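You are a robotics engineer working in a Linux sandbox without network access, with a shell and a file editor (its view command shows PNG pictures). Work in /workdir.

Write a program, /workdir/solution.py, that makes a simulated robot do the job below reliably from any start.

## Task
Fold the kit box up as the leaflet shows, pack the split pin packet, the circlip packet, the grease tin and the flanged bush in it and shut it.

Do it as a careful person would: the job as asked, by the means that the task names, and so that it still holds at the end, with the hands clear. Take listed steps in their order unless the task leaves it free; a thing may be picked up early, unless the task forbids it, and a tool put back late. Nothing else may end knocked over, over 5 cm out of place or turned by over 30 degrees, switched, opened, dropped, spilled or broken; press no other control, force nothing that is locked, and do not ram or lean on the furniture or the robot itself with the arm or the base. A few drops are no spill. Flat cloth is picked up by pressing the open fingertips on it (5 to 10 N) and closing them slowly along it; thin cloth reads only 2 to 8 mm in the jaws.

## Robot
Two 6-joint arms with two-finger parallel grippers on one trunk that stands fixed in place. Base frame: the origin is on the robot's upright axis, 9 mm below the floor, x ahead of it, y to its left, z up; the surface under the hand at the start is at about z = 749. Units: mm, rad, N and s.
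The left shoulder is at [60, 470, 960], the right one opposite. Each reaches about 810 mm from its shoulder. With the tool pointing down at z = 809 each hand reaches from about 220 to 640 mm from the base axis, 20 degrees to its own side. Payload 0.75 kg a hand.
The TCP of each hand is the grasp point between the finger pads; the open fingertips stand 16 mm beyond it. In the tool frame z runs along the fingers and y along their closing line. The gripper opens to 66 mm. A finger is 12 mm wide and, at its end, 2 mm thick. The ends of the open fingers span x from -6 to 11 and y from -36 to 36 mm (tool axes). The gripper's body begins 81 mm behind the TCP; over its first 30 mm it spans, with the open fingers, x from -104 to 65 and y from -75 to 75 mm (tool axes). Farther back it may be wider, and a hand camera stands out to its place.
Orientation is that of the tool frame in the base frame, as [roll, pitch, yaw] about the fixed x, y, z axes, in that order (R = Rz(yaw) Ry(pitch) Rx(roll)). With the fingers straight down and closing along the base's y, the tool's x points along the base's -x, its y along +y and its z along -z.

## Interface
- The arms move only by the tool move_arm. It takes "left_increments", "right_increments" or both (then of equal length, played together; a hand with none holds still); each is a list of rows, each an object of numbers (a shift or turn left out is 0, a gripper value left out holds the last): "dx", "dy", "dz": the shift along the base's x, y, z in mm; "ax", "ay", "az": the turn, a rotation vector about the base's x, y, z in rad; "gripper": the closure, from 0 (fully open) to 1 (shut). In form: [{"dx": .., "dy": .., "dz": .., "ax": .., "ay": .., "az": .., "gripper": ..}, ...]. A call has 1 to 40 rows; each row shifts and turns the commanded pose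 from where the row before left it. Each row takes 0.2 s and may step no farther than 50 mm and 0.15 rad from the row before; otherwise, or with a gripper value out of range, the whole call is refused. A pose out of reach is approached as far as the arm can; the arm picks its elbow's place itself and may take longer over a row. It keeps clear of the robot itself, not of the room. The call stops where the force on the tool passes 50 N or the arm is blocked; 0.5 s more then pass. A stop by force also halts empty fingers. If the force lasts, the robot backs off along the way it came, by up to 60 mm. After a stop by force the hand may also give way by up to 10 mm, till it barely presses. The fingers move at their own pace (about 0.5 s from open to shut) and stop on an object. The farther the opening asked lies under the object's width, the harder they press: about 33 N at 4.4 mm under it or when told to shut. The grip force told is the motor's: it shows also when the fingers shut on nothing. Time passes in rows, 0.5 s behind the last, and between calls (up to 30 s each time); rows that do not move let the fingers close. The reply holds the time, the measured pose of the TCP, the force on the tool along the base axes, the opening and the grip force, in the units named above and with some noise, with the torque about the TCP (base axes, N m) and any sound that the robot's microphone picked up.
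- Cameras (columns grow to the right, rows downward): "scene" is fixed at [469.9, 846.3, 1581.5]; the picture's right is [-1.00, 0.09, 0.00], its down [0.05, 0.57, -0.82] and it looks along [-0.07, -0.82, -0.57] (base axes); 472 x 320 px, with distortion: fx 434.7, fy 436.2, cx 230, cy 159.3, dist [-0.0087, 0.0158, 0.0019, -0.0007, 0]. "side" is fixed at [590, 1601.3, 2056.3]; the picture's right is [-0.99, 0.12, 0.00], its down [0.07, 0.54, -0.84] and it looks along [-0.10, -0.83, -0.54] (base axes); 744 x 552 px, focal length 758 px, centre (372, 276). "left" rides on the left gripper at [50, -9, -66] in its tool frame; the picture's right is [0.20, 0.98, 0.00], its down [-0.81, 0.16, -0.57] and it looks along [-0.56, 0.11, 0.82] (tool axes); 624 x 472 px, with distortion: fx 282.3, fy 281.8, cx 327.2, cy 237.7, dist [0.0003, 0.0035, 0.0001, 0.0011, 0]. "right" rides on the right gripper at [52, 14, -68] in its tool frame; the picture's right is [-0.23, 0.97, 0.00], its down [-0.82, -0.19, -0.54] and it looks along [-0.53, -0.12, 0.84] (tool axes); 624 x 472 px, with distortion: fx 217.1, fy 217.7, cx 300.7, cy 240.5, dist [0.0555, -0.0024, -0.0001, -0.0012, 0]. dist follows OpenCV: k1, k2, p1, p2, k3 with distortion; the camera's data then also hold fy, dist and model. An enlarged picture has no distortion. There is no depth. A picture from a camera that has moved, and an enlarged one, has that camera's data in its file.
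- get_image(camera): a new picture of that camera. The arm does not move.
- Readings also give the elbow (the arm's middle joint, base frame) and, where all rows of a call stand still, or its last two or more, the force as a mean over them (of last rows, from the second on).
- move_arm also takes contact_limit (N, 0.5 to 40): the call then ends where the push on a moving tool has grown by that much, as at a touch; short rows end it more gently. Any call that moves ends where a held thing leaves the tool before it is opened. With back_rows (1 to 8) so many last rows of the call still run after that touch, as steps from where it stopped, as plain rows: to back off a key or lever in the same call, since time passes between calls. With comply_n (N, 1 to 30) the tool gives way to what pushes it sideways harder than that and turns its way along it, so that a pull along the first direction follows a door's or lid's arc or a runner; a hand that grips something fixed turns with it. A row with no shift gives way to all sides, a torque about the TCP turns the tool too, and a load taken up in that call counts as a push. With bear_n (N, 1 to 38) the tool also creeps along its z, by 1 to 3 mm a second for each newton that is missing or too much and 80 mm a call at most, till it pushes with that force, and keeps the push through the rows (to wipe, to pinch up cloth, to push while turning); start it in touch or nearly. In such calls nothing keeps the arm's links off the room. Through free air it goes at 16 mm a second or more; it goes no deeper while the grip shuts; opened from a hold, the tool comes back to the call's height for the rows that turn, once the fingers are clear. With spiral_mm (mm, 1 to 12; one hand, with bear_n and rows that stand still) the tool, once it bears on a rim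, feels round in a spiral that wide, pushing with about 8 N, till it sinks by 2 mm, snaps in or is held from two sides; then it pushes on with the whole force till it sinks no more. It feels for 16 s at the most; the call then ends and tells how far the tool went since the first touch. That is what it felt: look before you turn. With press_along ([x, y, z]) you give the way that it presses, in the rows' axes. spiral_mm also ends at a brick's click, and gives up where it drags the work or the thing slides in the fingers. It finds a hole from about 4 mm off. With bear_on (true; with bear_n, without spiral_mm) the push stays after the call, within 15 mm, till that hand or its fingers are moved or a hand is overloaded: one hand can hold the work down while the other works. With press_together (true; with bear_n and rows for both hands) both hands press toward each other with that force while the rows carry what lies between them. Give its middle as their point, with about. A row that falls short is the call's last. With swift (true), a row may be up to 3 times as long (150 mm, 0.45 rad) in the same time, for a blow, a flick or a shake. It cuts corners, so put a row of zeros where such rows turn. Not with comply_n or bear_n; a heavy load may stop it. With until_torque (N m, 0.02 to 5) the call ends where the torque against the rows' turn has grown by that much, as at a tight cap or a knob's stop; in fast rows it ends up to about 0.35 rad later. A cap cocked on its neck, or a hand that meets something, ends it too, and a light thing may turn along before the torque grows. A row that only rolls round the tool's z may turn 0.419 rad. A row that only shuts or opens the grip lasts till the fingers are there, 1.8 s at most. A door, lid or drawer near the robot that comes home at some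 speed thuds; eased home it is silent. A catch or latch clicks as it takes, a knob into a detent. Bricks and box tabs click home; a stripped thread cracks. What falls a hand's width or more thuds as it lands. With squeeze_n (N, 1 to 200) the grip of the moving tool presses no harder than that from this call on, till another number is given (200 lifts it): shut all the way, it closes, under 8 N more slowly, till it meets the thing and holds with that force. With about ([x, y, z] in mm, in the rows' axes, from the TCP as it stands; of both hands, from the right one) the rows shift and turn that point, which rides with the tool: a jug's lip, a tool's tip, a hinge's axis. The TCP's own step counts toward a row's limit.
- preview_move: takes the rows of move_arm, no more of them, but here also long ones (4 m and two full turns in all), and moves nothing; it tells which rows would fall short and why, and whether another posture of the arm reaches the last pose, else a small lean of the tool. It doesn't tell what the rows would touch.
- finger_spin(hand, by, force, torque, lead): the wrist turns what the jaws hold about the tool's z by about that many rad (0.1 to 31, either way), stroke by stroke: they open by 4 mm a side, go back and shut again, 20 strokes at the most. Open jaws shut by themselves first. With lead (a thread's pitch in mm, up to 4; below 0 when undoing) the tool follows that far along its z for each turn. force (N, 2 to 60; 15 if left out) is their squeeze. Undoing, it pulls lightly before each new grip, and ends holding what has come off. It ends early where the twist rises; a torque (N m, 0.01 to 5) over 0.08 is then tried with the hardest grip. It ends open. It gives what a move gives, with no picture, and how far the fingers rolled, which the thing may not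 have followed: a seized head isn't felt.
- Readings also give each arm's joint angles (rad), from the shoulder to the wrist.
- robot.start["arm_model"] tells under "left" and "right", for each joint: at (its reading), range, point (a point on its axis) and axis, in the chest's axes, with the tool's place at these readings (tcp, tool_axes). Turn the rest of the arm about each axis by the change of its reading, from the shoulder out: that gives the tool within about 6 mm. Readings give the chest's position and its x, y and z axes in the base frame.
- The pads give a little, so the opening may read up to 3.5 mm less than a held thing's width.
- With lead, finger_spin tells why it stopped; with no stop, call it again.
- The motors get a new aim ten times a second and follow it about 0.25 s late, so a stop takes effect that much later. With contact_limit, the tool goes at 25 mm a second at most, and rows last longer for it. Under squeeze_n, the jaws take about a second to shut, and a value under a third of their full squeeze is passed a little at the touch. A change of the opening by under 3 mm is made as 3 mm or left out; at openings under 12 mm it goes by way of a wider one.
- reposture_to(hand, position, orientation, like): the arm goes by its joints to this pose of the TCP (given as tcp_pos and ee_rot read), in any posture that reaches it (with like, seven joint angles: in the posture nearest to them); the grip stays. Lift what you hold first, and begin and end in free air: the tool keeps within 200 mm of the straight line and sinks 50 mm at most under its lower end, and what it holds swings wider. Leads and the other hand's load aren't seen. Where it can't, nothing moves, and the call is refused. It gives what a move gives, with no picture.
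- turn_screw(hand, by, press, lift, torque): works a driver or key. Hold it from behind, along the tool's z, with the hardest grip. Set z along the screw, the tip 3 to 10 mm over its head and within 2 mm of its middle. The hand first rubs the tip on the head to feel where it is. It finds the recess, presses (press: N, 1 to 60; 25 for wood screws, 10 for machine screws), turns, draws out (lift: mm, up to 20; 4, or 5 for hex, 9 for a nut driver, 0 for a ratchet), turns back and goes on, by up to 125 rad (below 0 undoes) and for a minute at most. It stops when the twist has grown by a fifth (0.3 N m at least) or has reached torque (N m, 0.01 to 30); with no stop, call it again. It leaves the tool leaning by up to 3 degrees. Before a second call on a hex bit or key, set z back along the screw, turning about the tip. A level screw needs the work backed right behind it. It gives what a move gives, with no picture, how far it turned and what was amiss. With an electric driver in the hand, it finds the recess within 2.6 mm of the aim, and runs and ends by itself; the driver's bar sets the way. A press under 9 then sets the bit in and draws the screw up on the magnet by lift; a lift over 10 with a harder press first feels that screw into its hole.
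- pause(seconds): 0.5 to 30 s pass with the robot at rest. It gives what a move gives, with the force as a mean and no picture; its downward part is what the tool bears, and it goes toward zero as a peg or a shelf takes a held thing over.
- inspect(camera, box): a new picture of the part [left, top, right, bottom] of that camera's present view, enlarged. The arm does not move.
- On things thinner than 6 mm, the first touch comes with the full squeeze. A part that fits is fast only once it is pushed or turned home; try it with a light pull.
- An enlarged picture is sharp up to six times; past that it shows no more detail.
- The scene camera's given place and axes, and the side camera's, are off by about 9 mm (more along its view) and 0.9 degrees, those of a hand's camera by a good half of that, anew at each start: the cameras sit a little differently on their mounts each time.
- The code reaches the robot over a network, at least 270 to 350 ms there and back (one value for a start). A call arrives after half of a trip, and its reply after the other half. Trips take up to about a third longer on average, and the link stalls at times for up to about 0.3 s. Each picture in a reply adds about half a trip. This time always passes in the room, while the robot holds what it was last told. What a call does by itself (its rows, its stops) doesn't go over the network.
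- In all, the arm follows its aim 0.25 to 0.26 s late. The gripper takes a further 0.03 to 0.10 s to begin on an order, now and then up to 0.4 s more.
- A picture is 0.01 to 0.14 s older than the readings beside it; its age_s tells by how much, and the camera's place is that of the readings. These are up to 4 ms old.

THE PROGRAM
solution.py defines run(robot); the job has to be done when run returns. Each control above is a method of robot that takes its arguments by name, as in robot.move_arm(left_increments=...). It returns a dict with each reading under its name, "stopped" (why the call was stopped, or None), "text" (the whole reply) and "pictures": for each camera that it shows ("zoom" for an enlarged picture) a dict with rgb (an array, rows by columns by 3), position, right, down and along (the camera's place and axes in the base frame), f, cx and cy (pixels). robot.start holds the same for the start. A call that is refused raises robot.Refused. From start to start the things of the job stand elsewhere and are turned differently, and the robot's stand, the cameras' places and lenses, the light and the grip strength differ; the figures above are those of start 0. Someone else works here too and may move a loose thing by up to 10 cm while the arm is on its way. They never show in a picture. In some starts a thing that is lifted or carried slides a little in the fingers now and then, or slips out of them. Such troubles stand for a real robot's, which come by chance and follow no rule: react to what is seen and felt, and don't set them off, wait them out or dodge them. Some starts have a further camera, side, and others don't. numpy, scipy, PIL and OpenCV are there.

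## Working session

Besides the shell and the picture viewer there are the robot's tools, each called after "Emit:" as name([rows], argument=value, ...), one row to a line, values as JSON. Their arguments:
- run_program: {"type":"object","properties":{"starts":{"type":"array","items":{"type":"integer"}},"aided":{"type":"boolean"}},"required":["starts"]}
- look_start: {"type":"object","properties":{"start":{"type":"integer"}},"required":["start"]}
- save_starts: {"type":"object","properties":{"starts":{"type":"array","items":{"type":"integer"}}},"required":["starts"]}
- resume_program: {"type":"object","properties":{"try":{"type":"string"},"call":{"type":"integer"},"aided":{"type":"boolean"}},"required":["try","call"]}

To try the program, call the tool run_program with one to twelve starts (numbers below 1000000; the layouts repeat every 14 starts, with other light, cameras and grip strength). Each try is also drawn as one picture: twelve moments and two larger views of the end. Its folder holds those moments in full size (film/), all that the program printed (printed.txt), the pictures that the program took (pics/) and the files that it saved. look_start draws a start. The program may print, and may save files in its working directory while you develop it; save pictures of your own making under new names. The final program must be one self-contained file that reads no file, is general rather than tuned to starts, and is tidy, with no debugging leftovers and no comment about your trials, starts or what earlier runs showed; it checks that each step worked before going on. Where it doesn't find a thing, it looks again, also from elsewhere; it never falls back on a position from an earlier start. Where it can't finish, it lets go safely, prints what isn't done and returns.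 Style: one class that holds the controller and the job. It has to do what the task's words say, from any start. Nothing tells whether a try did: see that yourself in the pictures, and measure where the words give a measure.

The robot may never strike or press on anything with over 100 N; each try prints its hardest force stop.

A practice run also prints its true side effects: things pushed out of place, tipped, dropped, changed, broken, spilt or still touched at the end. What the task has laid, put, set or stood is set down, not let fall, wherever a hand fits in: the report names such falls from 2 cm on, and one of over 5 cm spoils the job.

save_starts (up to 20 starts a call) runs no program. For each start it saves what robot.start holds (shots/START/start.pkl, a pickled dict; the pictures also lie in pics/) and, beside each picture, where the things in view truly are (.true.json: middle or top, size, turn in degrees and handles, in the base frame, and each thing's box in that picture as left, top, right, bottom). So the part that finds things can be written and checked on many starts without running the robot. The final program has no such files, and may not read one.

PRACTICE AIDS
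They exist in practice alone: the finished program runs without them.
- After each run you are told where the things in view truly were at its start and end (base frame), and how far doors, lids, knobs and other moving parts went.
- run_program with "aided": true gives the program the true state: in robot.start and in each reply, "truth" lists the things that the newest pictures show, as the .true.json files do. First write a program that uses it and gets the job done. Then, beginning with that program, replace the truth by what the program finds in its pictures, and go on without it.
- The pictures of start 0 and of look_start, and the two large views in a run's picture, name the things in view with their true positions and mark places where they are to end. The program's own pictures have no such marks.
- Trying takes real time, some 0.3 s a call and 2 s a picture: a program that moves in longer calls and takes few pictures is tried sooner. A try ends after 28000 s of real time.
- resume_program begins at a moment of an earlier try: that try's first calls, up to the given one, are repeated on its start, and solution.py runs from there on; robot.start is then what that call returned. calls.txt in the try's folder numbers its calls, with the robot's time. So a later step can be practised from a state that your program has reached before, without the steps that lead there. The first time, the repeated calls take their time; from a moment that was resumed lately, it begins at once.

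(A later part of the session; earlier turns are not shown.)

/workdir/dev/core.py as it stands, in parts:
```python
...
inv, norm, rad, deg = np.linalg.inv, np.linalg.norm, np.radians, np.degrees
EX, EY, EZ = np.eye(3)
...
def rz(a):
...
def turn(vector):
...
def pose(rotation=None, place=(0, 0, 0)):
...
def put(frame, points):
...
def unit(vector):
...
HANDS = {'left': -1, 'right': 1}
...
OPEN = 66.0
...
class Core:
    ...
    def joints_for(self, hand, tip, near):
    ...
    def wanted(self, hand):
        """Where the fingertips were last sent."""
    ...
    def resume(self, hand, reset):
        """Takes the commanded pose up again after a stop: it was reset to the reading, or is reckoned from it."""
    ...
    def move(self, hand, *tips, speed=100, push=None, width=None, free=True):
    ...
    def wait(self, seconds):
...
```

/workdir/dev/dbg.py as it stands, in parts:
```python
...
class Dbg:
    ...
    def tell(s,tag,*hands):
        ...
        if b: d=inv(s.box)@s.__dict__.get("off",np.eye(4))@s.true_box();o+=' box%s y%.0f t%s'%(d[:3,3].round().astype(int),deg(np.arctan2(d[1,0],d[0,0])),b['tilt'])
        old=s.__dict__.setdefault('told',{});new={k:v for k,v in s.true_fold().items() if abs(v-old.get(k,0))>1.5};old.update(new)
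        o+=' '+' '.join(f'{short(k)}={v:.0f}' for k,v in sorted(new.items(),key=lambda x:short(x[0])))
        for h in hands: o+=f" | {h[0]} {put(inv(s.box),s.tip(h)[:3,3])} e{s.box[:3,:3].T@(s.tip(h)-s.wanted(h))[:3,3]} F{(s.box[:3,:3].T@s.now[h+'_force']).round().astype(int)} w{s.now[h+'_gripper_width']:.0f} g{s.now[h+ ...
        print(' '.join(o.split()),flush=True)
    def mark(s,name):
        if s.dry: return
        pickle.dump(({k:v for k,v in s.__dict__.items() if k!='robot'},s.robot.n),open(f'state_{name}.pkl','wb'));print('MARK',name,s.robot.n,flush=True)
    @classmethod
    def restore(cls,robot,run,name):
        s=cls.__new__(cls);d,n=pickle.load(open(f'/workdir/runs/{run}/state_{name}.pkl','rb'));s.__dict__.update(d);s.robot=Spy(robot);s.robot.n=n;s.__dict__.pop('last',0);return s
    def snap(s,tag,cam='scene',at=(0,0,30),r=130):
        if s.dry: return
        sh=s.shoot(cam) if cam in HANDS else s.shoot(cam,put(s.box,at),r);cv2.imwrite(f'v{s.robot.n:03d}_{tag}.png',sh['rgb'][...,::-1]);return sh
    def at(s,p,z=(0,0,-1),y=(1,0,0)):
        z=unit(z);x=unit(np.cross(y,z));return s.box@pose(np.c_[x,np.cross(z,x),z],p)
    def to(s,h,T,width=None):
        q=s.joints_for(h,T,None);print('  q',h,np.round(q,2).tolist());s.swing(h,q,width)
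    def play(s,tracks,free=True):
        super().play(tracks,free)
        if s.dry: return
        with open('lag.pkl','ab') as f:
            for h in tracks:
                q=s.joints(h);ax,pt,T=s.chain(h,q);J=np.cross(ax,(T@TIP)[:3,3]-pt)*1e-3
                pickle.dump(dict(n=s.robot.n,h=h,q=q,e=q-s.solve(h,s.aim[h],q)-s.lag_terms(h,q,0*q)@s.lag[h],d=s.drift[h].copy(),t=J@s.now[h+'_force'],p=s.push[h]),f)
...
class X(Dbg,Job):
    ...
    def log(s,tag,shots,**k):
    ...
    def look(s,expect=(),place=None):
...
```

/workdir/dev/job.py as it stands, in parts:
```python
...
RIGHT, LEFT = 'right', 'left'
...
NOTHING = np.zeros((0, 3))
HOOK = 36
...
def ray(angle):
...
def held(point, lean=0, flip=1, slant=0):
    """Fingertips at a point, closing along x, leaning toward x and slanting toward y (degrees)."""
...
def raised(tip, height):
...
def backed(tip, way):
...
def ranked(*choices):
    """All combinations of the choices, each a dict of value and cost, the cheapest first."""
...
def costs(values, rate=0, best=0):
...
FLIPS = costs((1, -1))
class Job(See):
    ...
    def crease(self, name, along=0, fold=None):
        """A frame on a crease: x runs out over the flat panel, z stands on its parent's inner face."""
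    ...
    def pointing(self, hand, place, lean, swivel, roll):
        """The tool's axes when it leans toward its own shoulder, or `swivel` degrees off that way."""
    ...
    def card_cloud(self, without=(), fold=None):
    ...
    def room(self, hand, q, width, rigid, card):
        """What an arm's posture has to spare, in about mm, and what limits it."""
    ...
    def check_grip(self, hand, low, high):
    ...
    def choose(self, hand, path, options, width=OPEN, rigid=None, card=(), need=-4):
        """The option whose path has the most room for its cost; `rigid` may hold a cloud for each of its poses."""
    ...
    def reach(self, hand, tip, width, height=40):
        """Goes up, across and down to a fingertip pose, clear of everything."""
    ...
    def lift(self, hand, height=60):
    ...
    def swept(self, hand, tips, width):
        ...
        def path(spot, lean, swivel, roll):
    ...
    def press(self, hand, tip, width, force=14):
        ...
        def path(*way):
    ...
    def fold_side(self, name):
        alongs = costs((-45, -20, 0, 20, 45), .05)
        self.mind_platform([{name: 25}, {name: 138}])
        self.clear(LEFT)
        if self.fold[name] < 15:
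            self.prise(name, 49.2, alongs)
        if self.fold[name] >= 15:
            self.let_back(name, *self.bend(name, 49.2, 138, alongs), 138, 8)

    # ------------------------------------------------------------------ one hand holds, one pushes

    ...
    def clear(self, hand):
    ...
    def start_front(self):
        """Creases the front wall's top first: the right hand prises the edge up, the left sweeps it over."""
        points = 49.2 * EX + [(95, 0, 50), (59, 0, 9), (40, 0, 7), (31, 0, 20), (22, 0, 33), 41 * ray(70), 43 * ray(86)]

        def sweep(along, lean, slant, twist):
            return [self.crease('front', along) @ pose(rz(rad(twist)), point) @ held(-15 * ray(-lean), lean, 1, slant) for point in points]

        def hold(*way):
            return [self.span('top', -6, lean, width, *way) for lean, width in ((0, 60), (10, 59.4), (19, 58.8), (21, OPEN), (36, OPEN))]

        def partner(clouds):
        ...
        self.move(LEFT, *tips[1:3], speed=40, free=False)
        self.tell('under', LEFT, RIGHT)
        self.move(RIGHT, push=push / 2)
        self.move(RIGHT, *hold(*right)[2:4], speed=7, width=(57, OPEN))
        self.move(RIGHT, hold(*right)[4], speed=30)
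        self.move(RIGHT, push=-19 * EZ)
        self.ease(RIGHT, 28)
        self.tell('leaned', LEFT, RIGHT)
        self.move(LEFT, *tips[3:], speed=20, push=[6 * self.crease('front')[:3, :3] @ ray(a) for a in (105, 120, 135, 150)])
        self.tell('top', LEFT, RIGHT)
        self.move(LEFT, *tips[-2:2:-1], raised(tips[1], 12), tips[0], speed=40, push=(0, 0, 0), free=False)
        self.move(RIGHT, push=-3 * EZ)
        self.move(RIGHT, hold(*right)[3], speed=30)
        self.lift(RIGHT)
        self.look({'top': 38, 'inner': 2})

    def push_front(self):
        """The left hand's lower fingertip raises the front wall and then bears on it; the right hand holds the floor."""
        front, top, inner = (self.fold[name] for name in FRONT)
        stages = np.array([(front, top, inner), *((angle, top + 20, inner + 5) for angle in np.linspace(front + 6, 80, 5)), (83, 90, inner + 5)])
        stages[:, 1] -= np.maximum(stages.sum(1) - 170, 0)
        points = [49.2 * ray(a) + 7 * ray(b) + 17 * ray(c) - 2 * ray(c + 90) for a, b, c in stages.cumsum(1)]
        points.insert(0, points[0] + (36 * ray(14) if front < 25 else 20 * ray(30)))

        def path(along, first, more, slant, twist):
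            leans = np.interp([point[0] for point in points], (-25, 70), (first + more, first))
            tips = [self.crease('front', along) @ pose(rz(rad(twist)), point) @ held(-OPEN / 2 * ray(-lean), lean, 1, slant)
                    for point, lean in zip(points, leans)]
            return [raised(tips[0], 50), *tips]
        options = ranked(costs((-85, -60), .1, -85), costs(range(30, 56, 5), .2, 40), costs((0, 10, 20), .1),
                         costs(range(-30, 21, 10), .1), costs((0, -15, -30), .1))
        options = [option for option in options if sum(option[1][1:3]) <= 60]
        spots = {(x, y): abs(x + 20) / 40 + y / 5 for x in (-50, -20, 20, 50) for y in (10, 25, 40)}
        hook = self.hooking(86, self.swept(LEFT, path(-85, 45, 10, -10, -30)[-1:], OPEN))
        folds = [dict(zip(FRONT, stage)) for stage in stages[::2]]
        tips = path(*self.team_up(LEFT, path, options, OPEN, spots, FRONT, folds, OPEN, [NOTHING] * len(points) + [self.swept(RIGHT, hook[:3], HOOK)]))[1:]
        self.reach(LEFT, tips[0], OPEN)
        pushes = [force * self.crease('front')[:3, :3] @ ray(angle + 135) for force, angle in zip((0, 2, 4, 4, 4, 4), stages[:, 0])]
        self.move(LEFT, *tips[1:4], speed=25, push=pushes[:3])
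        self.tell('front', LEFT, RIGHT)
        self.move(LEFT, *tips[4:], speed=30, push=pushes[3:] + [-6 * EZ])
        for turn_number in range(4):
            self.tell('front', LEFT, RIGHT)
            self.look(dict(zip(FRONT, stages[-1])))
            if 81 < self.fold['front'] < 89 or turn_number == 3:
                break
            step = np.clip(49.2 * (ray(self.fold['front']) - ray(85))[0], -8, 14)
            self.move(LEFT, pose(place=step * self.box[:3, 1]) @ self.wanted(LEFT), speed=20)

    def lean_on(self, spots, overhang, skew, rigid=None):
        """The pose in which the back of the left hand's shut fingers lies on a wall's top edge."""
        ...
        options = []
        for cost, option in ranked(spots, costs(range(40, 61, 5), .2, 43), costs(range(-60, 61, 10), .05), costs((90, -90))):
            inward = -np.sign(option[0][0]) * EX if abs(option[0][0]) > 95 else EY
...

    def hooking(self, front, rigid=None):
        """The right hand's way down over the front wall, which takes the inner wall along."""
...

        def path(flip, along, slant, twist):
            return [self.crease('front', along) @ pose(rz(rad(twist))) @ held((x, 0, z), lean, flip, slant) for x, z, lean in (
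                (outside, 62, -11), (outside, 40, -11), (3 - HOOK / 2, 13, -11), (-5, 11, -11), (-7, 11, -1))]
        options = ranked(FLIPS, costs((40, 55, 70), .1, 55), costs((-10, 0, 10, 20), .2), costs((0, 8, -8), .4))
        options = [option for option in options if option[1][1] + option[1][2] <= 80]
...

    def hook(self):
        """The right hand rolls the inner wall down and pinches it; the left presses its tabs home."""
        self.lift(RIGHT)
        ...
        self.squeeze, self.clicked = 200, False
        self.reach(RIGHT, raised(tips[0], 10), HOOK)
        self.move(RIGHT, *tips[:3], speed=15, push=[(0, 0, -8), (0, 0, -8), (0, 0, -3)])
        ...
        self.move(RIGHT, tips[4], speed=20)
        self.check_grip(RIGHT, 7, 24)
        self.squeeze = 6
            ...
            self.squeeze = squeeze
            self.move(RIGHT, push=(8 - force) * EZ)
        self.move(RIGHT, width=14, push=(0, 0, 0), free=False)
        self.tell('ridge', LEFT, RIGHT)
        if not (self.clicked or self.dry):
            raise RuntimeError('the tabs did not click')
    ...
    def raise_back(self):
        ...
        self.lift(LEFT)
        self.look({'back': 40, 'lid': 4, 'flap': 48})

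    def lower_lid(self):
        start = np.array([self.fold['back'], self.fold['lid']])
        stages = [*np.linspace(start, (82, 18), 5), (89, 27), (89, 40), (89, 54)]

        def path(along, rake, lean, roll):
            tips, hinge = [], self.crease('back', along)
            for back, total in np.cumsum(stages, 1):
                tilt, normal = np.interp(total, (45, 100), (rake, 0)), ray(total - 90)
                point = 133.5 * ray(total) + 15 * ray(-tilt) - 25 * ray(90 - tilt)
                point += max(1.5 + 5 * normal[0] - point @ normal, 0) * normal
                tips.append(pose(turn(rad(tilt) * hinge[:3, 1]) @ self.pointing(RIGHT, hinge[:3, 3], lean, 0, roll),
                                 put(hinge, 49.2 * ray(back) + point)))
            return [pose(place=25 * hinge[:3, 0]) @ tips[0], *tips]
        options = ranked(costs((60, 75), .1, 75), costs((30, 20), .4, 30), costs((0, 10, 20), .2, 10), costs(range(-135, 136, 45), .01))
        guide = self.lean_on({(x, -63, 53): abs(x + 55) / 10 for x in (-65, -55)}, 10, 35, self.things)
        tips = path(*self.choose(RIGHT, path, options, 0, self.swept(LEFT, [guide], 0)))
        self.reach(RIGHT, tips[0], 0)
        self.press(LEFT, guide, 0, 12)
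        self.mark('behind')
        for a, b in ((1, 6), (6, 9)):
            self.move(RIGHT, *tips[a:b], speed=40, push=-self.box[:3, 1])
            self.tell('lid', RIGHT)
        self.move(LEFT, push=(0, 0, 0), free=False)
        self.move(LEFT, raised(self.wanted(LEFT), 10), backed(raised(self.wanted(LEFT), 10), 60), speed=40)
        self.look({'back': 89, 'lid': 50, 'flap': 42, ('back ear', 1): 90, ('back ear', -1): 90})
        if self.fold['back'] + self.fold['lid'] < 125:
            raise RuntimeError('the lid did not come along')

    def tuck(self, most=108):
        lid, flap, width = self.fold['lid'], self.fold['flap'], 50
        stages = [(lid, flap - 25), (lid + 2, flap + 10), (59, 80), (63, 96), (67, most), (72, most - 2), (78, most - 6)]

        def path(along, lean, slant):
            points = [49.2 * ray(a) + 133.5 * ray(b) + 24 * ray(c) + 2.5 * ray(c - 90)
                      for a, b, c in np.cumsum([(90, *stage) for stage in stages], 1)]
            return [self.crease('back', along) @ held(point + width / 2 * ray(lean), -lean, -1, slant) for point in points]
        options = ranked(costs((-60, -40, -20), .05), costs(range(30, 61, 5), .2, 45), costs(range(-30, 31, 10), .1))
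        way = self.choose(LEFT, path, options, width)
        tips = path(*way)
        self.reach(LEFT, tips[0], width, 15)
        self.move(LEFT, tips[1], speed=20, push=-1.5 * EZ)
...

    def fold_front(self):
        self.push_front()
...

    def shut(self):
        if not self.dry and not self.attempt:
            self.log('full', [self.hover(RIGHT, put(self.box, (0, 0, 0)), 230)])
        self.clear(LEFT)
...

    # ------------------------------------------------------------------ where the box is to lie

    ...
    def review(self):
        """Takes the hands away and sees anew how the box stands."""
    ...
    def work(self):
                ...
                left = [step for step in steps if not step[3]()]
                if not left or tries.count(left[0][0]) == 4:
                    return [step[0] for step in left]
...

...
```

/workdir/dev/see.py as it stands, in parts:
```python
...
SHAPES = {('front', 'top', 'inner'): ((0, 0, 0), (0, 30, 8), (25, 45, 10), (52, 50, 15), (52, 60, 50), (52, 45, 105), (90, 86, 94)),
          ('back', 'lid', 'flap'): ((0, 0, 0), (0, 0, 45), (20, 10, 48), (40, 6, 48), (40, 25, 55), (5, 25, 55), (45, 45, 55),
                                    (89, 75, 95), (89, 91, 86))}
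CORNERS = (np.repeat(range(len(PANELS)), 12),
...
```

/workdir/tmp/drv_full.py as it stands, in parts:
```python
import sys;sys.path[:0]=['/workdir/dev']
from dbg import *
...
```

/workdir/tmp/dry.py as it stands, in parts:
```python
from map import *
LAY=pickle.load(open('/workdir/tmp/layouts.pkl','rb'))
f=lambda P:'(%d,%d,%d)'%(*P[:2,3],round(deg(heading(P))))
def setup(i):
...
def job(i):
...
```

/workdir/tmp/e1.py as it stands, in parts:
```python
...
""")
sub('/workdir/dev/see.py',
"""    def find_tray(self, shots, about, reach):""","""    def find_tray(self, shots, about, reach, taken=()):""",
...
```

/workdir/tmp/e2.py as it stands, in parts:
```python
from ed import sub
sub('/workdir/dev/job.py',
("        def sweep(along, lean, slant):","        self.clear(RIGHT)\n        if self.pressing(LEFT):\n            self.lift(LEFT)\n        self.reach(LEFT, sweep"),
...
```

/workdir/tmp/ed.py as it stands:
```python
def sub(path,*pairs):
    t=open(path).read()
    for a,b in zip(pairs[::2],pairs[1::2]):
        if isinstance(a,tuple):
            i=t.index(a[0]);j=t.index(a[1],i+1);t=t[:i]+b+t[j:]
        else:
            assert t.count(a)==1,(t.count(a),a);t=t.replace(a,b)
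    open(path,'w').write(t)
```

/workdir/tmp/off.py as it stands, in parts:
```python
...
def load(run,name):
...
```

```bash
cd /workdir
python - <<'E'
import sys;sys.path.insert(0,'tmp')
from ed import sub
sub('dev/job.py',
"(22, 0, 33), 41 * ray(70), 43 * ray(86)]","(22, 0, 33), 41 * ray(64), 42 * ray(74)]",
"for a in (105, 120, 135, 150)]","for a in (105, 120, 132, 142)]",
"self.look({'top': 38, 'inner': 2})","self.look({'top': 33, 'inner': 2})",
"np.linspace(front + 6, 80, 5)), (83, 90, inner + 5)])","np.linspace(front + 6, 77, 5)), (80, 85, inner + 5)])",
"7 * ray(b) + 17 * ray(c) - 2 * ray(c + 90)","7 * ray(b) + 14 * ray(c) - 2 * ray(c + 90)",
"if 81 < self.fold['front'] < 89 or","if 78 < self.fold['front'] < 88 or",
"- ray(85))[0], -8, 14)","- ray(83))[0], -8, 14)",
"self.swept(RIGHT, hook[:3], HOOK)","self.swept(RIGHT, hook[:4], HOOK)",
"hook = self.hooking(86,","hook = self.hooking(84,",
("                (outside, 62, -11), (outside, 40","        options = ranked(FLIPS, costs((40, 55, 70)"),
"""                (outside - 6, 64, -11), (outside - 6, 39, -11), (outside, 34, -11), (3 - HOOK / 2, 13, -11),
                (-5, 13, -11), (-7, 12, -1), (-8, 15, 8))]
""",
("        self.reach(RIGHT, raised(tips[0], 10), HOOK)","        self.check_grip(RIGHT, 7, 24)"),
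"""        self.reach(RIGHT, raised(tips[0], 12), HOOK + 12)
        self.move(RIGHT, *tips[:2], speed=15, push=-8 * EZ)
        self.tell('hook', RIGHT)
        self.move(RIGHT, *tips[1:4], speed=15, push=[-8 * EZ, -8 * EZ, -3 * EZ], width=(HOOK + 12, HOOK, HOOK))
        self.tell('hook', RIGHT)
        self.move(LEFT, backed(raised(self.wanted(LEFT), 15), 50), push=(0, 0, 0))
        self.move(RIGHT, tips[4], speed=20, width=0, push=-EZ)
        self.tell('hook', RIGHT)
        self.move(RIGHT, tips[5], speed=20)
        for _ in range(3):
            self.tell('hook', RIGHT)
            if self.dry or self.now['right_gripper_width'] < 14:
                break
            self.move(RIGHT, tips[6], tips[5], speed=20)
""",
"""            self.move(RIGHT, push=(8 - force) * EZ)
        self.move(RIGHT, width=14, push=(0, 0, 0), free=False)
""","""            self.move(RIGHT, push=(8 - force) * EZ)
        self.move(RIGHT, width=14, push=(0, 0, 0), free=False)
        self.move(LEFT, push=-22 * EZ)
""",
"tries.count(left[0][0]) == 4","tries.count(left[0][0]) == 6")
E
python tmp/st.py 078 '@729,@668,@708' 'lid:|took|stop|tuck|look|shut|choose' 143 146 153 | cut -c1-170 | awk '/^==/{n=0} n++<20'
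```

```text
== 143
choose r (0, 0) 18
choose l ((-55, -63, 53), 45, 30, -90) 18
choose r (75, 30, 10, 0) 18
[747] lid: box[0 -1 0] lid=25 | r [73 70 157] e[-2 0 0] F[2 0 1] w0 g0
[748] lid: box[0 -1 0] lid=50 | r [73 -7 119] e[-2 3 1] F[3 1 1] w0 g0
[754] look 0.45 BAD Rw 79/102: box[0 -1 0] flap=38
choose l (-40, 45, 30) 18
[759] took: box[0 -1 0] Rbe=90 flap=53 lid=52 | l [-39 -40 149] e[1 -1 -2] F[0 0 3] w50 g0
[761] took: box[0 -1 0] | l [-40 -40 148] e[0 -1 -3] F[1 0 2] w50 g0
[765] look 0.58 BAD Rw 79/102: 
choose r (1, 0) 18
[769] stop:  Lbe=90 back=90 | r [-39 87 0] e[1 2 0] F[7 -1 21] w65 g0
[773] look 0.58 BAD Rbe 82/90: box[0 -1 0]
MARK stop 774
[775] tuck: box[0 -1 0] back=84 flap=67 lid=68 | l [-41 -42 122] e[-1 1 1 ] F[0 -2 4] w50 g0
[776] tuck:  flap=87 lid=72 | l [-41 -40 107 ] e[-1 1 0] F[1 -7 3] w50 g1
[777] tuck:  flap=101 lid=75 | l [-41 -37 97] e[-1 1 0] F[1 -8 3] w50 g1
[778] tuck: box[0 1 0] back=86 flap=97 lid=79 | l [-41 -40 85] e[-1 1 -1] F[-1 -4 3] w50 g1
[779] tuck: box[0 2 0] flap=92 lid=84 | l [-41 -43 73] e[-1 1 1] F[0 -3 4] w50 g0
== 146
choose r (0, 0) 18
choose l ((-55, -63, 53), 40, 10, 90) platform 12
choose r (75, 30, 10, 0) 18
[680] lid: box[6 2 0] y-1 t0 Lbe=89 lid=16 | r [75 70 157] e[0 0 0] F[-4 3 0] w0 g24
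[681] lid: box[6 2 0] y-1 t0 lid=51 | r [78 -8 120] e[3 2 2] F[-1 1 3] w0 g24
[687] look 0.54: box[0 -1 0] Rbe=90
choose l (-60, 40, 10) platform 16
[692] took: box[0 -1 0] flap=51 | l [-61 -38 143] e[-1 1 -1] F[-1 1 2] w50 g0
[694] took: box[0 -1 0] lid=53 | l [-61 -39 141] e[-1 -1 -3] F[-2 -2 2] w50 g0
[698] look 0.52: box[-1 -1 0] y1 t0
choose r (1, 0) 18
[703] stop: box[-1 -1 0] y1 t0 back=90 | r [-58 84 1] e[2 -1 0] F[4 -2 27] w65 g0
[707] look 0.49: box[-1 0 0]
MARK stop 708
[709] tuck: box[-1 1 0] y-1 t0 back=87 flap=63 lid=62 | l [-62 -40 122] e[-2 1 3] F[1 -1 3] w50 g0
[710] tuck: box[-1 1 0] y-1 t0 flap=82 lid=66 | l [-63 -38 107] e[-3 1 2] F[0 -7 3] w50 g0
[711] tuck: box[-1 0 0] y-1 t0 flap=97 lid=70 | l [-64 -36 95] e[-4 1 0] F[-2 -9 2] w50 g1
[712] tuck: box[-1 0 0] y-1 t0 flap=99 lid=72 | l [-68 -37 85 ] e[-8 2 1] F[1 -3 2] w50 g0
[713] tuck: box[-1 0 0] y-1 t0 lid=78 | l [-68 -39 70] e[-8 4 0 ] F[0 -2 2] w50 g1
== 153
choose r (0, 0) 18
choose l ((-65, -63, 53), 40, 0, -90) limits 13
choose r (75, 30, 10, 0) 18
[720] lid: box[1 1 0] Lbe=90 lid=10 | r [74 69 157] e[-2 -1 0] F[-2 4 1] w0 g0
[721] lid: box[2 0 0] lid=52 | r [74 -10 119] e[-1 0 0] F[0 1 3] w0 g0
[727] look 0.42 BAD Rw 109/103:  Rbe=90 flap=38
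choose l (-60, 45, 10) limits 14
[733] took:  flap=46 | l [-61 -43 145] e[-1 0 0] F[1 2 2] w50 g0
[735] took:  | l [-61 -43 145 ] e[-1 0 0 ] F[0 1 2] w50 g0
[739] look 0.46 BAD Rw 109/103: box[-1 0 0]
choose r (1, 0) 18
[744] stop: box[-1 0 0] back=90 | r [-59 84 1] e[1 0 0] F[4 -3 25] w66 g0
[748] look 0.41: box[1 1 0]
MARK stop 749
[750] tuck: box[0 4 0] y-1 t0 flap=66 lid=59 | l [-61 -41 124] e[-1 2 4] F[1 0 3] w50 g0
[751] tuck: box[0 4 0] y-1 t0 flap=83 lid=62 | l [-61 -38 112] e[-1 3 4] F[0 -4 3] w50 g0
[752] tuck: box[0 4 0] y-1 t0 flap=95 lid=65 | l [-61 -36 100] e[-1 2 4] F[0 -7 3] w50 g1
[753] tuck: box[0 4 0] y-1 t0 flap=98 lid=70 | l [-64 -37 88] e[-4 4 2] F[2 -3 2] w50 g1
[754] tuck: box[0 4 0] y-1 t0 lid=74 | l [-67 -39 74 ] e[-7 5 2] F[1 -1 2] w50 g0
```

```bash
cd /workdir; python tmp/st.py 078 '@729,@668,@708' 'lid:|took|stop|tuck|look|shut|choose' 143 146 153 | cut -c1-170 | awk '/^==/{n=0;print} n++>=20 && n<28'; ls runs/078_start146/film | head -20; ls runs/078_start146/*.png; python - <<'E'
import pickle
d=pickle.load(open('/workdir/runs/078_start146/log_0707_look.pkl','rb'))
for n,t in d['things'].items():
    if 'lid' in n or 'back wall' in n or 'top' in n or n=='kit box': print(t)
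E
```

```text
== 143
[781] tuck: box[0 2 0] | l [-46 -54 81 ] e[1 -1 0] F[1 4 -2] w50 g0
MARK tucked 787
[791] look 0.50 BAD Rbe 82/89 BAD Rw 79/102: box[0 -1 0]
choose r (0, 0) 18
[795] shut: box[0 -1 0] flap=88 lid=92 | r [21 -49 54] e[1 -1 0] F[-1 -1 3] w0 g0
[801] look 0.56 BAD flap 65/87 BAD Rw 79/102: box[0 1 0]
== 146
[715] tuck: box[-1 0 0] y-1 t0 flap=92 | l [-63 -52 84] e[0 -1 2] F[4 4 -2] w50 g0
MARK tucked 721
[725] look 0.47 BAD back 102/69 BAD lid 79/48 BAD flap 97/56:  Rbe=88 back=69 flap=56 lid=48
choose r (0, 0) 18
[731] shut: box[0 17 0] y4 t0 flap=72 lid=59 | r [21 -50 60] e[1 -2 6] F[5 -5 23] w0 g0
[737] look 0.38 BAD flap -0/57 BAD lid 96/44: box[1 0 0] flap=57 lid=44
== 153
[756] tuck: box[1 -2 0] y2 t0 flap=56 lid=65 | l [-66 -51 84] e[-4 3 2 ] F[3 4 -2] w50 g0
MARK tucked 761
[765] look 0.44 BADPOSE [-17 0] 0 BAD lid 79/41 BAD Rw 109/103 BAD flap 97/56: box[16 0 0] y-1 t0 Lbe=86 back=50 lid=41
choose r (0, 0) platform 18
[769] shut: box[17 0 0] y-1 t0 | r [22 -48 51] e[2 0 -3] F[-2 1 1] w0 g5
[775] look 0.40 BAD flap -0/56 BAD lid 65/41 BAD Rw 109/103 BAD back 31/50: box[0 1 0]
00_0s.png
01_47s.png
02_97s.png
03_163s.png
04_262s.png
05_407s.png
06_682s.png
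07_842s.png
08_1045s.png
09_1292s.png
10_1593s.png
11_1910s.png
runs/078_start146/film.png
runs/078_start146/v565_b.png
runs/078_start146/v567_b.png
runs/078_start146/v569_b.png
runs/078_start146/v571_b.png
runs/078_start146/v573_b.png
runs/078_start146/v575_b.png
runs/078_start146/v708_c.png
runs/078_start146/v714_c.png
runs/078_start146/v776_c.png
runs/078_start146/v841_c.png
runs/078_start146/v905_c.png
runs/078_start146/v911_c.png
{'name': 'kit box', 'centre': [297.0, -238.0, 747.0], 'size': [203.0, 143.0, 3.0], 'yaw': -130.0, 'tilt': 0, 'foot_top_z': [745.0, 748.0]}
{'name': 'kit box back wall', 'centre': [352.0, -285.0, 772.0], 'moves': 'turns', 'axis': [-0.65, -0.76, 0.0], 'pivot': [352.0, -285.0, 747.0], 'now': 90.5, 'shut_open': [90.0, 0.0]}
{'name': 'kit box lid flap', 'centre': [255.0, -202.0, 869.0], 'handles': [[245.0, -194.0, 866.0]], 'moves': 'turns', 'axis': [-0.65, -0.76, 0.0], 'pivot': [270.0, -215.0, 874.0], 'now': 51.4, 'shut_open': [90.0, 0.0]}
{'name': 'kit box left lid wing', 'centre': [361.0, -170.0, 822.0], 'handles': [[345.0, -161.0, 818.0]], 'moves': 'turns', 'axis': [-0.62, 0.52, 0.59], 'pivot': [373.0, -176.0, 835.0], 'now': 102.7, 'shut_open': [90.0, 0.0]}
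{'name': 'kit box lid', 'centre': [310.0, -250.0, 835.0], 'moves': 'turns', 'axis': [-0.65, -0.76, 0.0], 'pivot': [351.0, -285.0, 796.0], 'now': 53.4, 'shut_open': [90.0, 0.0]}
{'name': 'kit box wall top', 'centre': [245.0, -194.0, 796.0], 'moves': 'turns', 'axis': [0.65, 0.76, 0.0], 'pivot': [242.0, -192.0, 796.0], 'now': 90.1, 'shut_open': [90.0, 0.0]}
```

```bash
cd /workdir; python tmp/st.py 078 '@637,@596' 'lid:|took|stop|tuck|look|shut|choose' 141 147 | cut -c1-170 | awk '/^==/{n=0} n++<21'; python tmp/st.py 078 10 'look' | grep -E '==|back=' | cut -c1-150
```

```text
== 141
choose r (0, 0) 18
choose l ((-55, -63, 53), 40, 20, 90) 18
choose r (75, 30, 10, 0) 18
[650] lid:  Lbe=89 lid=21 | r [74 68 158] e[-1 -2 1] F[-3 1 1] w0 g24
[651] lid:  lid=51 | r [75 -12 120] e[0 -2 1] F[0 2 2] w0 g23
[657] look 0.49: box[1 0 0] Rbe=90 flap=40
choose l (-40, 45, 30) 18
[663] took: box[1 0 0] flap=52 lid=53 | l [-40 -42 145] e[0 -2 -2] F[0 0 2] w50 g0
[665] took: box[1 0 0] | l [-40 -42 145 ] e[0 -2 -2] F[1 0 2] w50 g0
[669] look 0.50: 
choose r (1, 0) 18
[674] stop:  back=90 | r [-37 85 0 ] e[3 1 0] F[6 0 26] w65 g0
[678] look 0.50: box[1 -1 0]
MARK stop 679
[680] tuck: box[1 -1 0] back=85 flap=67 lid=66 | l [-40 -42 122] e[0 0 1 ] F[1 -1 3] w50 g0
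[681] tuck: box[1 -1 0] flap=84 lid=70 | l [-41 -40 108] e[-1 0 0] F[0 -7 3] w50 g0
[682] tuck: box[1 -1 0] flap=50 lid=60 | l [-51 -35 97] e[-11 3 0] F[0 -4 2] w50 g0
[683] tuck: box[1 -1 0] back=87 lid=64 | l [-53 -37 87] e[-13 4 1 ] F[0 0 1] w50 g0
[684] tuck: box[1 -1 0] back=90 lid=68 | l [-52 -39 74 ] e[-12 4 2] F[0 1 1] w50 g1
[686] tuck: box[0 -1 0] y1 t0 lid=65 | l [-52 -52 82] e[-4 1 1 ] F[0 5 -1] w50 g1
== 147
choose r (('side', -1), -40, 1, 0) 18
[606] look 0.62: box[-1 0 0]
choose r (0, 0) 18
choose l ((-55, -63, 53), 40, 0, 90) limits 14
choose r (75, 30, 10, 0) 18
[620] lid: box[-1 0 0] Lbe=89 lid=26 | r [74 68 158] e[-1 -2 1 ] F[-3 2 0] w0 g0
[621] lid: box[-1 0 0] flap=-24 lid=49 | r [74 -6 120] e[-1 4 2] F[0 3 4] w0 g0
[627] look 0.41 BAD flap 61/-5 BAD lid 39/50 BAD Lw 94/103:  flap=-5
choose l (-60, 45, 0) thing 13
[633] took:  Rbe=90 flap=11 lid=51 | l [-60 -22 162 ] e[0 0 0] F[4 7 1] w50 g0
[635] took:  | l [-60 -22 162] e[0 0 0] F[4 6 0] w50 g0
[639] look 0.37 BAD flap 36/11 BAD Lw 93/103 BAD lid 40/51: box[-1 0 0]
choose r (1, 0) 18
[645] stop: box[-1 0 0] back=90 | r [-58 84 0] e[2 0 0] F[5 -2 25] w65 g0
[649] look 0.40 BAD back 97/90 BAD flap 40/11 BAD lid 42/51: 
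MARK stop 650
[651] tuck:  lid=67 | l [-63 -40 124] e[-3 3 4] F[3 5 0] w50 g0
[652] tuck:  flap=6 lid=72 | l [-68 -36 111] e[-8 5 3] F[-1 -3 2] w50 g0
[653] tuck:  back=87 lid=81 | l [-69 -34 97] e[-9 4 0] F[-2 -8 2] w51 g1
[654] tuck: box[0 1 0] lid=86 | l [-69 -36 85] e[-9 5 0] F[-1 -2 3] w50 g0
== 141
[550] look 0.48:  Lbe=84 back=35 flap=42 lid=10
== 143
[593] look 0.50: box[0 -2 0] Lbe=84 back=34 lid=12
== 146
[585] look 0.50:  Lbe=85 back=38 flap=43 lid=8
== 147
[511] look 0.53:  Lbe=84 back=34 flap=44
== 149
[500] look 0.57 BAD Lbe 79/86: box[1 0 0] Lbe=86 back=41 flap=45 lid=0
== 151
== 152
[504] look 0.53: box[1 1 0] Lbe=86 back=39 flap=45 lid=0
== 153
[616] look 0.47:  Lbe=85 back=40 flap=46 lid=0
```

```bash
cd /workdir; python - <<'E'
import sys;sys.path.insert(0,'tmp')
from ed import sub
sub('dev/job.py',
("    def lower_lid(self):","    def fold_front(self):"),
'''    def lower_lid(self):
        """The right hand brings the lid forward by its top, or by the back wall if the lid is creased already."""
        start = np.array([self.fold['back'], self.fold['lid']])
        creased = start[1] > 32
        stages = np.linspace(start, (90, start[1]), 5) if creased else [*np.linspace(start, (82, 18), 5), (89, 27), (89, 40), (89, 54)]
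        sweep = [self.card_cloud(fold={'back': back, 'lid': lid}) for back, lid in stages]

        def by_top(along, rake, lean, roll):
            tips, hinge = [], self.crease('back', along)
            for back, total in np.cumsum(stages, 1):
                tilt, normal = np.interp(total, (45, 100), (rake, 0)), ray(total - 90)
                point = 133.5 * ray(total) + 15 * ray(-tilt) - 25 * ray(90 - tilt)
                point += max(1.5 + 5 * normal[0] - point @ normal, 0) * normal
                tips.append(pose(turn(rad(tilt) * hinge[:3, 1]) @ self.pointing(RIGHT, hinge[:3, 3], lean, 0, roll),
                                 put(hinge, 49.2 * ray(back) + point)))
            return [pose(place=25 * hinge[:3, 0]) @ tips[0], *tips]

        def by_wall(lean, swivel, roll):
            hinge = self.crease('back', 85)
            axes = self.pointing(RIGHT, hinge[:3, 3], lean, swivel, roll + swivel)
            tips = [pose(axes, put(hinge, 43 * ray(back) + 6 * ray(back - 90))) for back, _ in stages]
            return [pose(place=25 * hinge[:3, 0]) @ tips[0], *tips]
        guide = self.lean_on({(x, -63, 53): abs(x + 55) / 10 for x in (-65, -55)}, 10, 35, np.concatenate(sweep[-4:]))
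        rigid = self.swept(LEFT, [guide], 0)
        if creased:
            options = ranked(costs((30, 40, 50), .1), costs(range(0, 121, 15)), costs(range(-180, 180, 45), .01))
            high = [np.r_[rigid, cloud[cloud[:, 2] > self.box[2, 3] + 75]] for cloud in sweep[:1] + sweep]
            tips = by_wall(*self.choose(RIGHT, by_wall, options, 0, high))
        else:
            options = ranked(costs((60, 75), .1, 75), costs((30, 20), .4, 30), costs((0, 10, 20), .2, 10), costs(range(-135, 136, 45), .01))
            tips = by_top(*self.choose(RIGHT, by_top, options, 0, rigid))
        self.reach(RIGHT, tips[0], 0)
        self.press(LEFT, guide, 0, 20 if creased else 14)
        self.move(RIGHT, *tips[1:], speed=40, push=-(4 if creased else 1) * self.box[:3, 1])
        self.tell('lid', RIGHT, LEFT)
        self.move(LEFT, push=(0, 0, 0), free=False)
        self.move(LEFT, raised(self.wanted(LEFT), 10), backed(raised(self.wanted(LEFT), 10), 60), speed=40)
        self.look({'back': 89, 'lid': min(stages[-1][1], 51), 'flap': self.fold['flap'], ('back ear', 1): 90, ('back ear', -1): 90})
        if self.fold['back'] + self.fold['lid'] < 118:
            raise RuntimeError('the lid did not come along')

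    def back_up(self, along):
        """Stands the right hand's fingers on the bench, close behind the back wall."""
        def path(flip):
            tip = self.crease('back', along) @ pose(rz(np.pi / 2), (9.5, 0, -1)) @ held((0, 0, 0), 0, flip, -8)
            return [tip, raised(tip, 6), pose(place=16 * self.box[:3, 1] + 6 * EZ) @ tip]
        tips = path(*self.choose(RIGHT, path, ranked(FLIPS)))
        self.reach(RIGHT, tips[2], OPEN)
        self.move(RIGHT, tips[1], speed=20, free=False)
        self.move(RIGHT, tips[0], speed=15, push=-20 * EZ)
        self.tell('stop', RIGHT, LEFT)
        self.box = self.box @ pose(place=EY * (self.box[:3, 1] @ (self.tip(RIGHT) - tips[0])[:3, 3]))
        return tips[2]

    def tuck(self, most=103):
        """The left hand straddles the lid's front crease: one finger bends the flap in, the other bears the lid down."""
        lid, flap = self.fold['back'] + self.fold['lid'] - 90, self.fold['flap']
        stages = (lid, flap - 25, 22), (max(lid + 2, 53), flap + 10, 22), (59, 80, 16), (63, 95, 6), (68, most, 1), (77, most - 2, 0)

        def widths(lean):
            return [min(24 * np.sin(rad(max(flap, 80))) / np.cos(rad(lid - lean)) + slack, 50) for lid, flap, slack in stages] + [14, 14, 0, 0]

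        def path(along, lean, slant):
            points = [49.2 * EZ + 133.5 * ray(90 + lid) + 22 * ray(90 + lid + flap) for lid, flap, _ in stages]
            points += [(-137, 0, 56), (-139, 0, 72), (-117, 0, 72), (-117, 0, 52)]
            return [self.crease('back', along) @ held(point + width / 2 * ray(lean) + 5 * abs(np.sin(rad(slant))) * ray(90 + lean), -lean, -1, slant)
                    for point, width in zip(points, widths(lean))]

        def go(stage, inward, down):
            self.move(LEFT, self.wanted(LEFT), path(*way)[stage], speed=20, width=(self.width[LEFT], widths(way[1])[stage]),
                      push=inward * self.box[:3, 1] - down * EZ, free=False)
            self.tell('tuck', LEFT)
            return (self.tip(LEFT) - self.wanted(LEFT))[2, 3]
        way = self.choose(LEFT, path, ranked(costs((-60, -40, -20), .05), costs(range(30, 56, 5), .2, 35), costs(range(-30, 31, 10), .15)), 40)
        self.squeeze = 200
        self.reach(LEFT, path(*way)[0], widths(way[1])[0], 15)
        go(1, 0, 1.5)
        self.move(RIGHT, pose(place=15 * self.box[:3, 1] + 25 * EZ) @ self.wanted(RIGHT), speed=30, push=(0, 0, 0), free=False)
        behind = self.back_up(way[0])
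        self.mark('stop')
        for stage, inward, down in ((2, 3, 3), (3, 7, 3.5), (4, 9, 4)):
            go(stage, inward, down)
        for _ in range(4):
            if go(5, 7, 4) < 7:
                break
            go(4, 9, 4)
            self.box = self.box @ pose(place=1.5 * EY)
            go(4, 9, 4)
        else:
            raise RuntimeError('the flap does not go in')
        self.snap('c', at=(0, 0, 50), r=150)
        for stage, down in ((6, 4), (7, 0), (8, 0), (9, 4)):
            high = go(stage, 0, down)
        if high > 1.5:
            go(9, 0, min(4 + high, 12))
        self.wait(5)
        self.lift(LEFT)
        self.move(RIGHT, behind, speed=20, push=(0, 0, 0), free=False)
        self.lift(RIGHT, 120)
        self.fold.update(back=89, lid=91, flap=86)

''',
("        if not self.dry and not self.attempt:\n            self.log('full'","    # ------------------------------------------------------------------ where the box is to lie"),
'''        self.clear(LEFT)
        self.lower_lid()
        self.tuck()
        if not self.dry:
            self.review()

''',
"""        self.look({'back': 40, 'lid': 4, 'flap': 48})
""","""        self.fast = {*self.fast, ('wing', 1), ('wing', -1)}
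        self.look({'back': 38, 'lid': 6, 'flap': 45})
""")
sub('dev/see.py',"(45, 45, 55),\n                                    (89, 75, 95), (89, 91, 86))","(48, 43, 55),\n                                    (69, 47, 55), (86, 60, 55), (86, 79, 92), (89, 91, 86))")
E
cat > solution.py <<'E'
import sys;sys.path[:0]=['/workdir/dev']
from dbg import *
@guarded
def run(robot):
    s=X.find(robot,'078'); s.fast={*s.fast,('wing',1),('wing',-1)} if len(s.packed)==4 else s.fast
    if len(s.packed)<4: s.last=8
    s.go()
E
python - <<'E'
import sys;sys.path.insert(0,'/workdir/tmp')
from ed import sub
sub('/workdir/dev/dbg.py',"    def snap(s,","""    @classmethod
    def find(cls,robot,*runs):
        best=None
        for f in sum([glob.glob(f'/workdir/runs/{r}_start*/state_*.pkl') for r in runs],[]):
            if f.split('/')[-2].split('start')[1]!=os.getcwd().split('start')[-1] and 'start' in os.getcwd(): continue
            now=pickle.load(open(f,'rb'))[0]['now'];e=abs(now['t']-robot.start['t'])/5+sum(norm(np.subtract(now[h+'_tcp_pos'],robot.start[h+'_tcp_pos'])) for h in HANDS)
            if best is None or e<best[0]: best=e,f
        print('  from',best);return cls.restore(robot,best[1].split('/')[-2],best[1].split('state_')[1][:-4])
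    def snap(s,""")
E
cd tmp; cat dry.py | head -50; (FROM=15 timeout 500 python dry.py 1 7 2>&1 | tail -8)
```

```text
from map import *
LAY=pickle.load(open('/workdir/tmp/layouts.pkl','rb'))
f=lambda P:'(%d,%d,%d)'%(*P[:2,3],round(deg(heading(P))))
def setup(i):
    l=LAY[i];s=fresh(0,0,0,{});s.box,s.tray,s.leaflet=l['box'],l['tray'],l['leaflet']
    yaw=np.angle(sum(np.exp(1j*heading(x)) for x in(s.box,s.tray,s.leaflet)))
    s.edge=pose(rz(yaw),put(s.box,(0,-178,0)));s.map_things();s.packed={}
    s.parts=sorted([dict(frame=pose(rz(rad(w+90)),(*c[:2],s.box[2,3]+3.5)),sides=np.sort(z[:2]),round=k>1) for k,(c,w,z) in enumerate(l['parts'])],key=lambda p:(not p['round'],-p['sides'][1]));return s
FROM=int(os.environ.get('FROM',0));TO=int(os.environ.get('TO',99))
def job(i):
    s=setup(i);t=time.time();o=f'{i} {f(s.box)}:';steps=s.steps()
    if FROM: s.fold.update({6:F2,7:{**F2,'top':38,'inner':2},8:F3}[FROM])
    for k,st in list(enumerate(steps))[FROM:TO]:
        target=s.best_place(steps[k:]);tag=''.join(w[0] for w in st[0].replace('fold the ','').replace(' the','').split())
        try:
            if s.apart(target,s.box)>=12:
                o+=' ->%s%s'%(f(target),'[%d]'%(len(s.tried)-1))+('!%d'%c if (c:=max(s.crowding(np.array([blend(s.box,target,a) for a in(.25,.5,.75,1)]),0)))>0 else '');s.relocate(target)
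            s.spare=18;st[1](s);o+=' %s%d'%(tag[:3].rstrip('1234'),s.spare)
            if tag[0]=='p':
                k=len(s.packed);o+=s.ferry(s.parts[0],k,HANDS)[0][0];s.packed[k]=dict(s.parts.pop(0),frame=s.box@pose(place=(*SLOTS[k],3)));s.map_things()
        except RuntimeError as e: o+=f' {tag} FAIL {e}';break
    return o+' %ds'%(time.time()-t)
if __name__=='__main__':
    with Pool(2) as p:
        for o in p.imap(job,[int(a) for a in sys.argv[1:]] or range(14)): print(o,flush=True)

Traceback (most recent call last):
  File "/workdir/tmp/dry.py", line 25, in <module>
    for o in p.imap(job,[int(a) for a in sys.argv[1:]] or range(14)): print(o,flush=True)
             ~~~~~~^^^^^^^^^^^^^^^^^^^^^^^^^^^^^^^^^^^^^^^^^^^^^^^^^
KeyError: 15
```

```bash
cd /workdir/tmp; sed -i "s/8:F3}\[FROM\])/8:F3,15:{**F3,('wing',1):102,('wing',-1):102,'back':float(os.environ.get('BACK',38)),'lid':float(os.environ.get('LID',6)),'flap':45}}[FROM])/" dry.py; (FROM=15 timeout 280 python dry.py 2>&1 | tail -14);  (BACK=50 LID=42 FROM=15 timeout 280 python dry.py 1 7 10 13 2>&1 | tail -14)
```

```text
0 (269,-138,-136): sl FAIL the left hand has no room {'wrist': 8, 'platform': 101, 'thing': 15, 'limits': 16} 3s
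1 (300,-205,-140): sl FAIL the left hand has no room {'thing': 51, 'platform': 64, 'wrist': 4, 'limits': 21} 3s
2 (290,-85,-145): sl FAIL the left hand has no room {'limits': 24, 'wrist': 4, 'thing': 49, 'platform': 63} 3s
3 (308,-150,-95): sl FAIL the left hand has no room {'platform': 56, 'limits': 4} 3s
4 (301,-158,-121): sl FAIL the left hand has no room {'platform': 113, 'limits': 6, 'thing': 1} 3s
5 (402,-77,-121): sl FAIL the left hand has no room {'wrist': 8, 'thing': 116, 'limits': 16} 3s
6 (302,-199,-142): sl FAIL the left hand has no room {'thing': 69, 'wrist': 6, 'platform': 52, 'limits': 13} 3s
7 (355,-266,-106): sl FAIL the left hand has no room {'platform': 18, 'thing': 15, 'limits': 67} 3s
8 (341,-181,-128): sl FAIL the left hand has no room {'wrist': 8, 'thing': 105, 'limits': 19, 'platform': 8} 3s
9 (357,-153,-129): sl FAIL the left hand has no room {'wrist': 6, 'thing': 116, 'limits': 18} 3s
10 (372,-288,-97): sl FAIL the left hand has no room {'limits': 80} 3s
11 (343,-208,-101): sl FAIL the left hand has no room {'platform': 54, 'limits': 26} 2s
12 (314,-124,-106): sl FAIL the left hand has no room {'platform': 95, 'limits': 5} 3s
13 (362,-285,-101): sl FAIL the left hand has no room {'limits': 80} 3s
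1 (300,-205,-140): sl FAIL the left hand has no room {'thing': 51, 'platform': 64, 'wrist': 4, 'limits': 21} 3s
7 (355,-266,-106): sl FAIL the left hand has no room {'platform': 18, 'thing': 15, 'limits': 67} 3s
10 (372,-288,-97): sl FAIL the left hand has no room {'limits': 80} 3s
13 (362,-285,-101): sl FAIL the left hand has no room {'limits': 80} 2s
```

```bash
cd /workdir; python - <<'E'
import sys;sys.path.insert(0,'tmp')
from ed import sub
sub('dev/job.py',
"""for back, lid in stages]

        def by_top""","""for back, lid in stages]
        sweep = [cloud[cloud[:, 2] > self.box[2, 3] + 75] for cloud in sweep]

        def by_top""",
"""            high = [np.r_[rigid, cloud[cloud[:, 2] > self.box[2, 3] + 75]] for cloud in sweep[:1] + sweep]
            tips = by_wall(*self.choose(RIGHT, by_wall, options, 0, high))""",
"""            tips = by_wall(*self.choose(RIGHT, by_wall, options, 0, [np.r_[rigid, cloud] for cloud in sweep[:1] + sweep]))""")
E
cd tmp; (FROM=15 timeout 280 python dry.py 2>&1 | tail -14);  (BACK=50 LID=42 FROM=15 timeout 280 python dry.py 1 7 10 13 2>&1 | tail -14)
```

```text
0 (269,-138,-136): sl FAIL the left hand has no room {'wrist': 8, 'platform': 101, 'thing': 15, 'limits': 16} 2s
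1 (300,-205,-140): sl FAIL the left hand has no room {'thing': 51, 'platform': 64, 'wrist': 4, 'limits': 21} 2s
2 (290,-85,-145): sl FAIL the left hand has no room {'limits': 24, 'wrist': 4, 'thing': 49, 'platform': 63} 2s
3 (308,-150,-95): sl FAIL the left hand has no room {'platform': 56, 'limits': 4} 2s
4 (301,-158,-121): sl FAIL the left hand has no room {'platform': 113, 'limits': 6, 'thing': 1} 2s
5 (402,-77,-121): sl FAIL the left hand has no room {'wrist': 8, 'limits': 20, 'thing': 112} 2s
6 (302,-199,-142): sl FAIL the left hand has no room {'thing': 64, 'wrist': 6, 'platform': 52, 'limits': 18} 2s
7 (355,-266,-106): sl FAIL the left hand has no room {'platform': 18, 'thing': 14, 'limits': 68} 2s
8 (341,-181,-128): sl FAIL the left hand has no room {'wrist': 8, 'thing': 99, 'limits': 25, 'platform': 8} 2s
9 (357,-153,-129): sl FAIL the left hand has no room {'wrist': 6, 'thing': 112, 'limits': 22} 2s
10 (372,-288,-97): sl FAIL the left hand has no room {'limits': 80} 2s
11 (343,-208,-101): sl FAIL the left hand has no room {'platform': 54, 'limits': 26} 2s
12 (314,-124,-106): sl FAIL the left hand has no room {'platform': 95, 'limits': 5} 2s
13 (362,-285,-101): sl FAIL the left hand has no room {'limits': 80} 2s
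1 (300,-205,-140): sl8 0s
7 (355,-266,-106): ->(350,-236,-125)[1] sl9 3s
10 (372,-288,-97): ->(374,-224,-120)[1] sl12 2s
13 (362,-285,-101): ->(326,-236,-140)[1] sl8 2s
```

```bash
cd /workdir/tmp; cat > w7.py <<'E'
from dry import *
s=setup(9);s.fold.update({**F3,('wing',1):102,('wing',-1):102,'flap':45})
for lean in(40,50,60):
  for roll in(90,-90):
    place=put(s.box,(-60,-63,53));axes=s.pointing('left',place,lean,10,roll+10);ahead=unit(axes[:,2]*[1,1,0])
    tip=pose(axes,place+10*ahead);q=s.joints_for('left',tip,None)
    o=[]
    for lid in(27,35,40,45,50,54):
        c=s.card_cloud(fold={'back':89,'lid':lid});c=c[c[:,2]>s.box[2,3]+75]
        o.append(round(s.room('left',q,0,c,())[0]+8))
    print(lean,roll,o,(inv(s.box)@tip)[:3,0].round(1))
E
python w7.py
```

```text
40 90 [15, 11, 12, 15, 10, 0] [ 1.  -0.2 -0. ]
40 -90 [15, 13, 14, 15, 4, 1] [-1.   0.2 -0. ]
50 90 [10, 10, 10, 10, 10, 10] [ 1.  -0.2 -0. ]
50 -90 [11, 11, 11, 11, 11, 7] [-1.   0.2 -0. ]
60 90 [24, 24, 24, 24, 24, 19] [ 1.  -0.2 -0. ]
60 -90 [12, 12, 12, 12, 12, 12] [-1.   0.2 -0. ]
```

```bash
cd /workdir; python - <<'E'
import sys;sys.path.insert(0,'tmp')
from ed import sub
sub('dev/job.py',"10, 35, np.concatenate(sweep[-4:]))","10, 35, [np.concatenate(sweep[-4:]), NOTHING], 50)",
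"def lean_on(self, spots, overhang, skew, rigid=None):","def lean_on(self, spots, overhang, skew, rigid=None, least=40):",
"costs(range(40, 61, 5), .2, 43)","costs(range(least, 66, 5), .2, 43)")
E
cd tmp; (FROM=15 timeout 280 python dry.py 2>&1 | tail -14)
```

```text
0 (269,-138,-136): ->(374,-164,-135)[1]!2 sl17 2s
1 (300,-205,-140): sl11 0s
2 (290,-85,-145): sl14 0s
3 (308,-150,-95): ->(350,-152,-125)[1] sl11 1s
4 (301,-158,-121): ->(350,-152,-125)[1] sl12 1s
5 (402,-77,-121): ->(374,-80,-135)[1] sl16 1s
6 (302,-199,-142): sl12 0s
7 (355,-266,-106): ->(350,-236,-125)[1] sl11 2s
8 (341,-181,-128): sl15 0s
9 (357,-153,-129): sl14 0s
10 (372,-288,-97): ->(374,-224,-120)[1] sl13 2s
11 (343,-208,-101): ->(362,-212,-120)[1] sl12 2s
12 (314,-124,-106): ->(350,-128,-125)[1] sl12 1s
13 (362,-285,-101): ->(326,-236,-140)[1] sl12 2s
```

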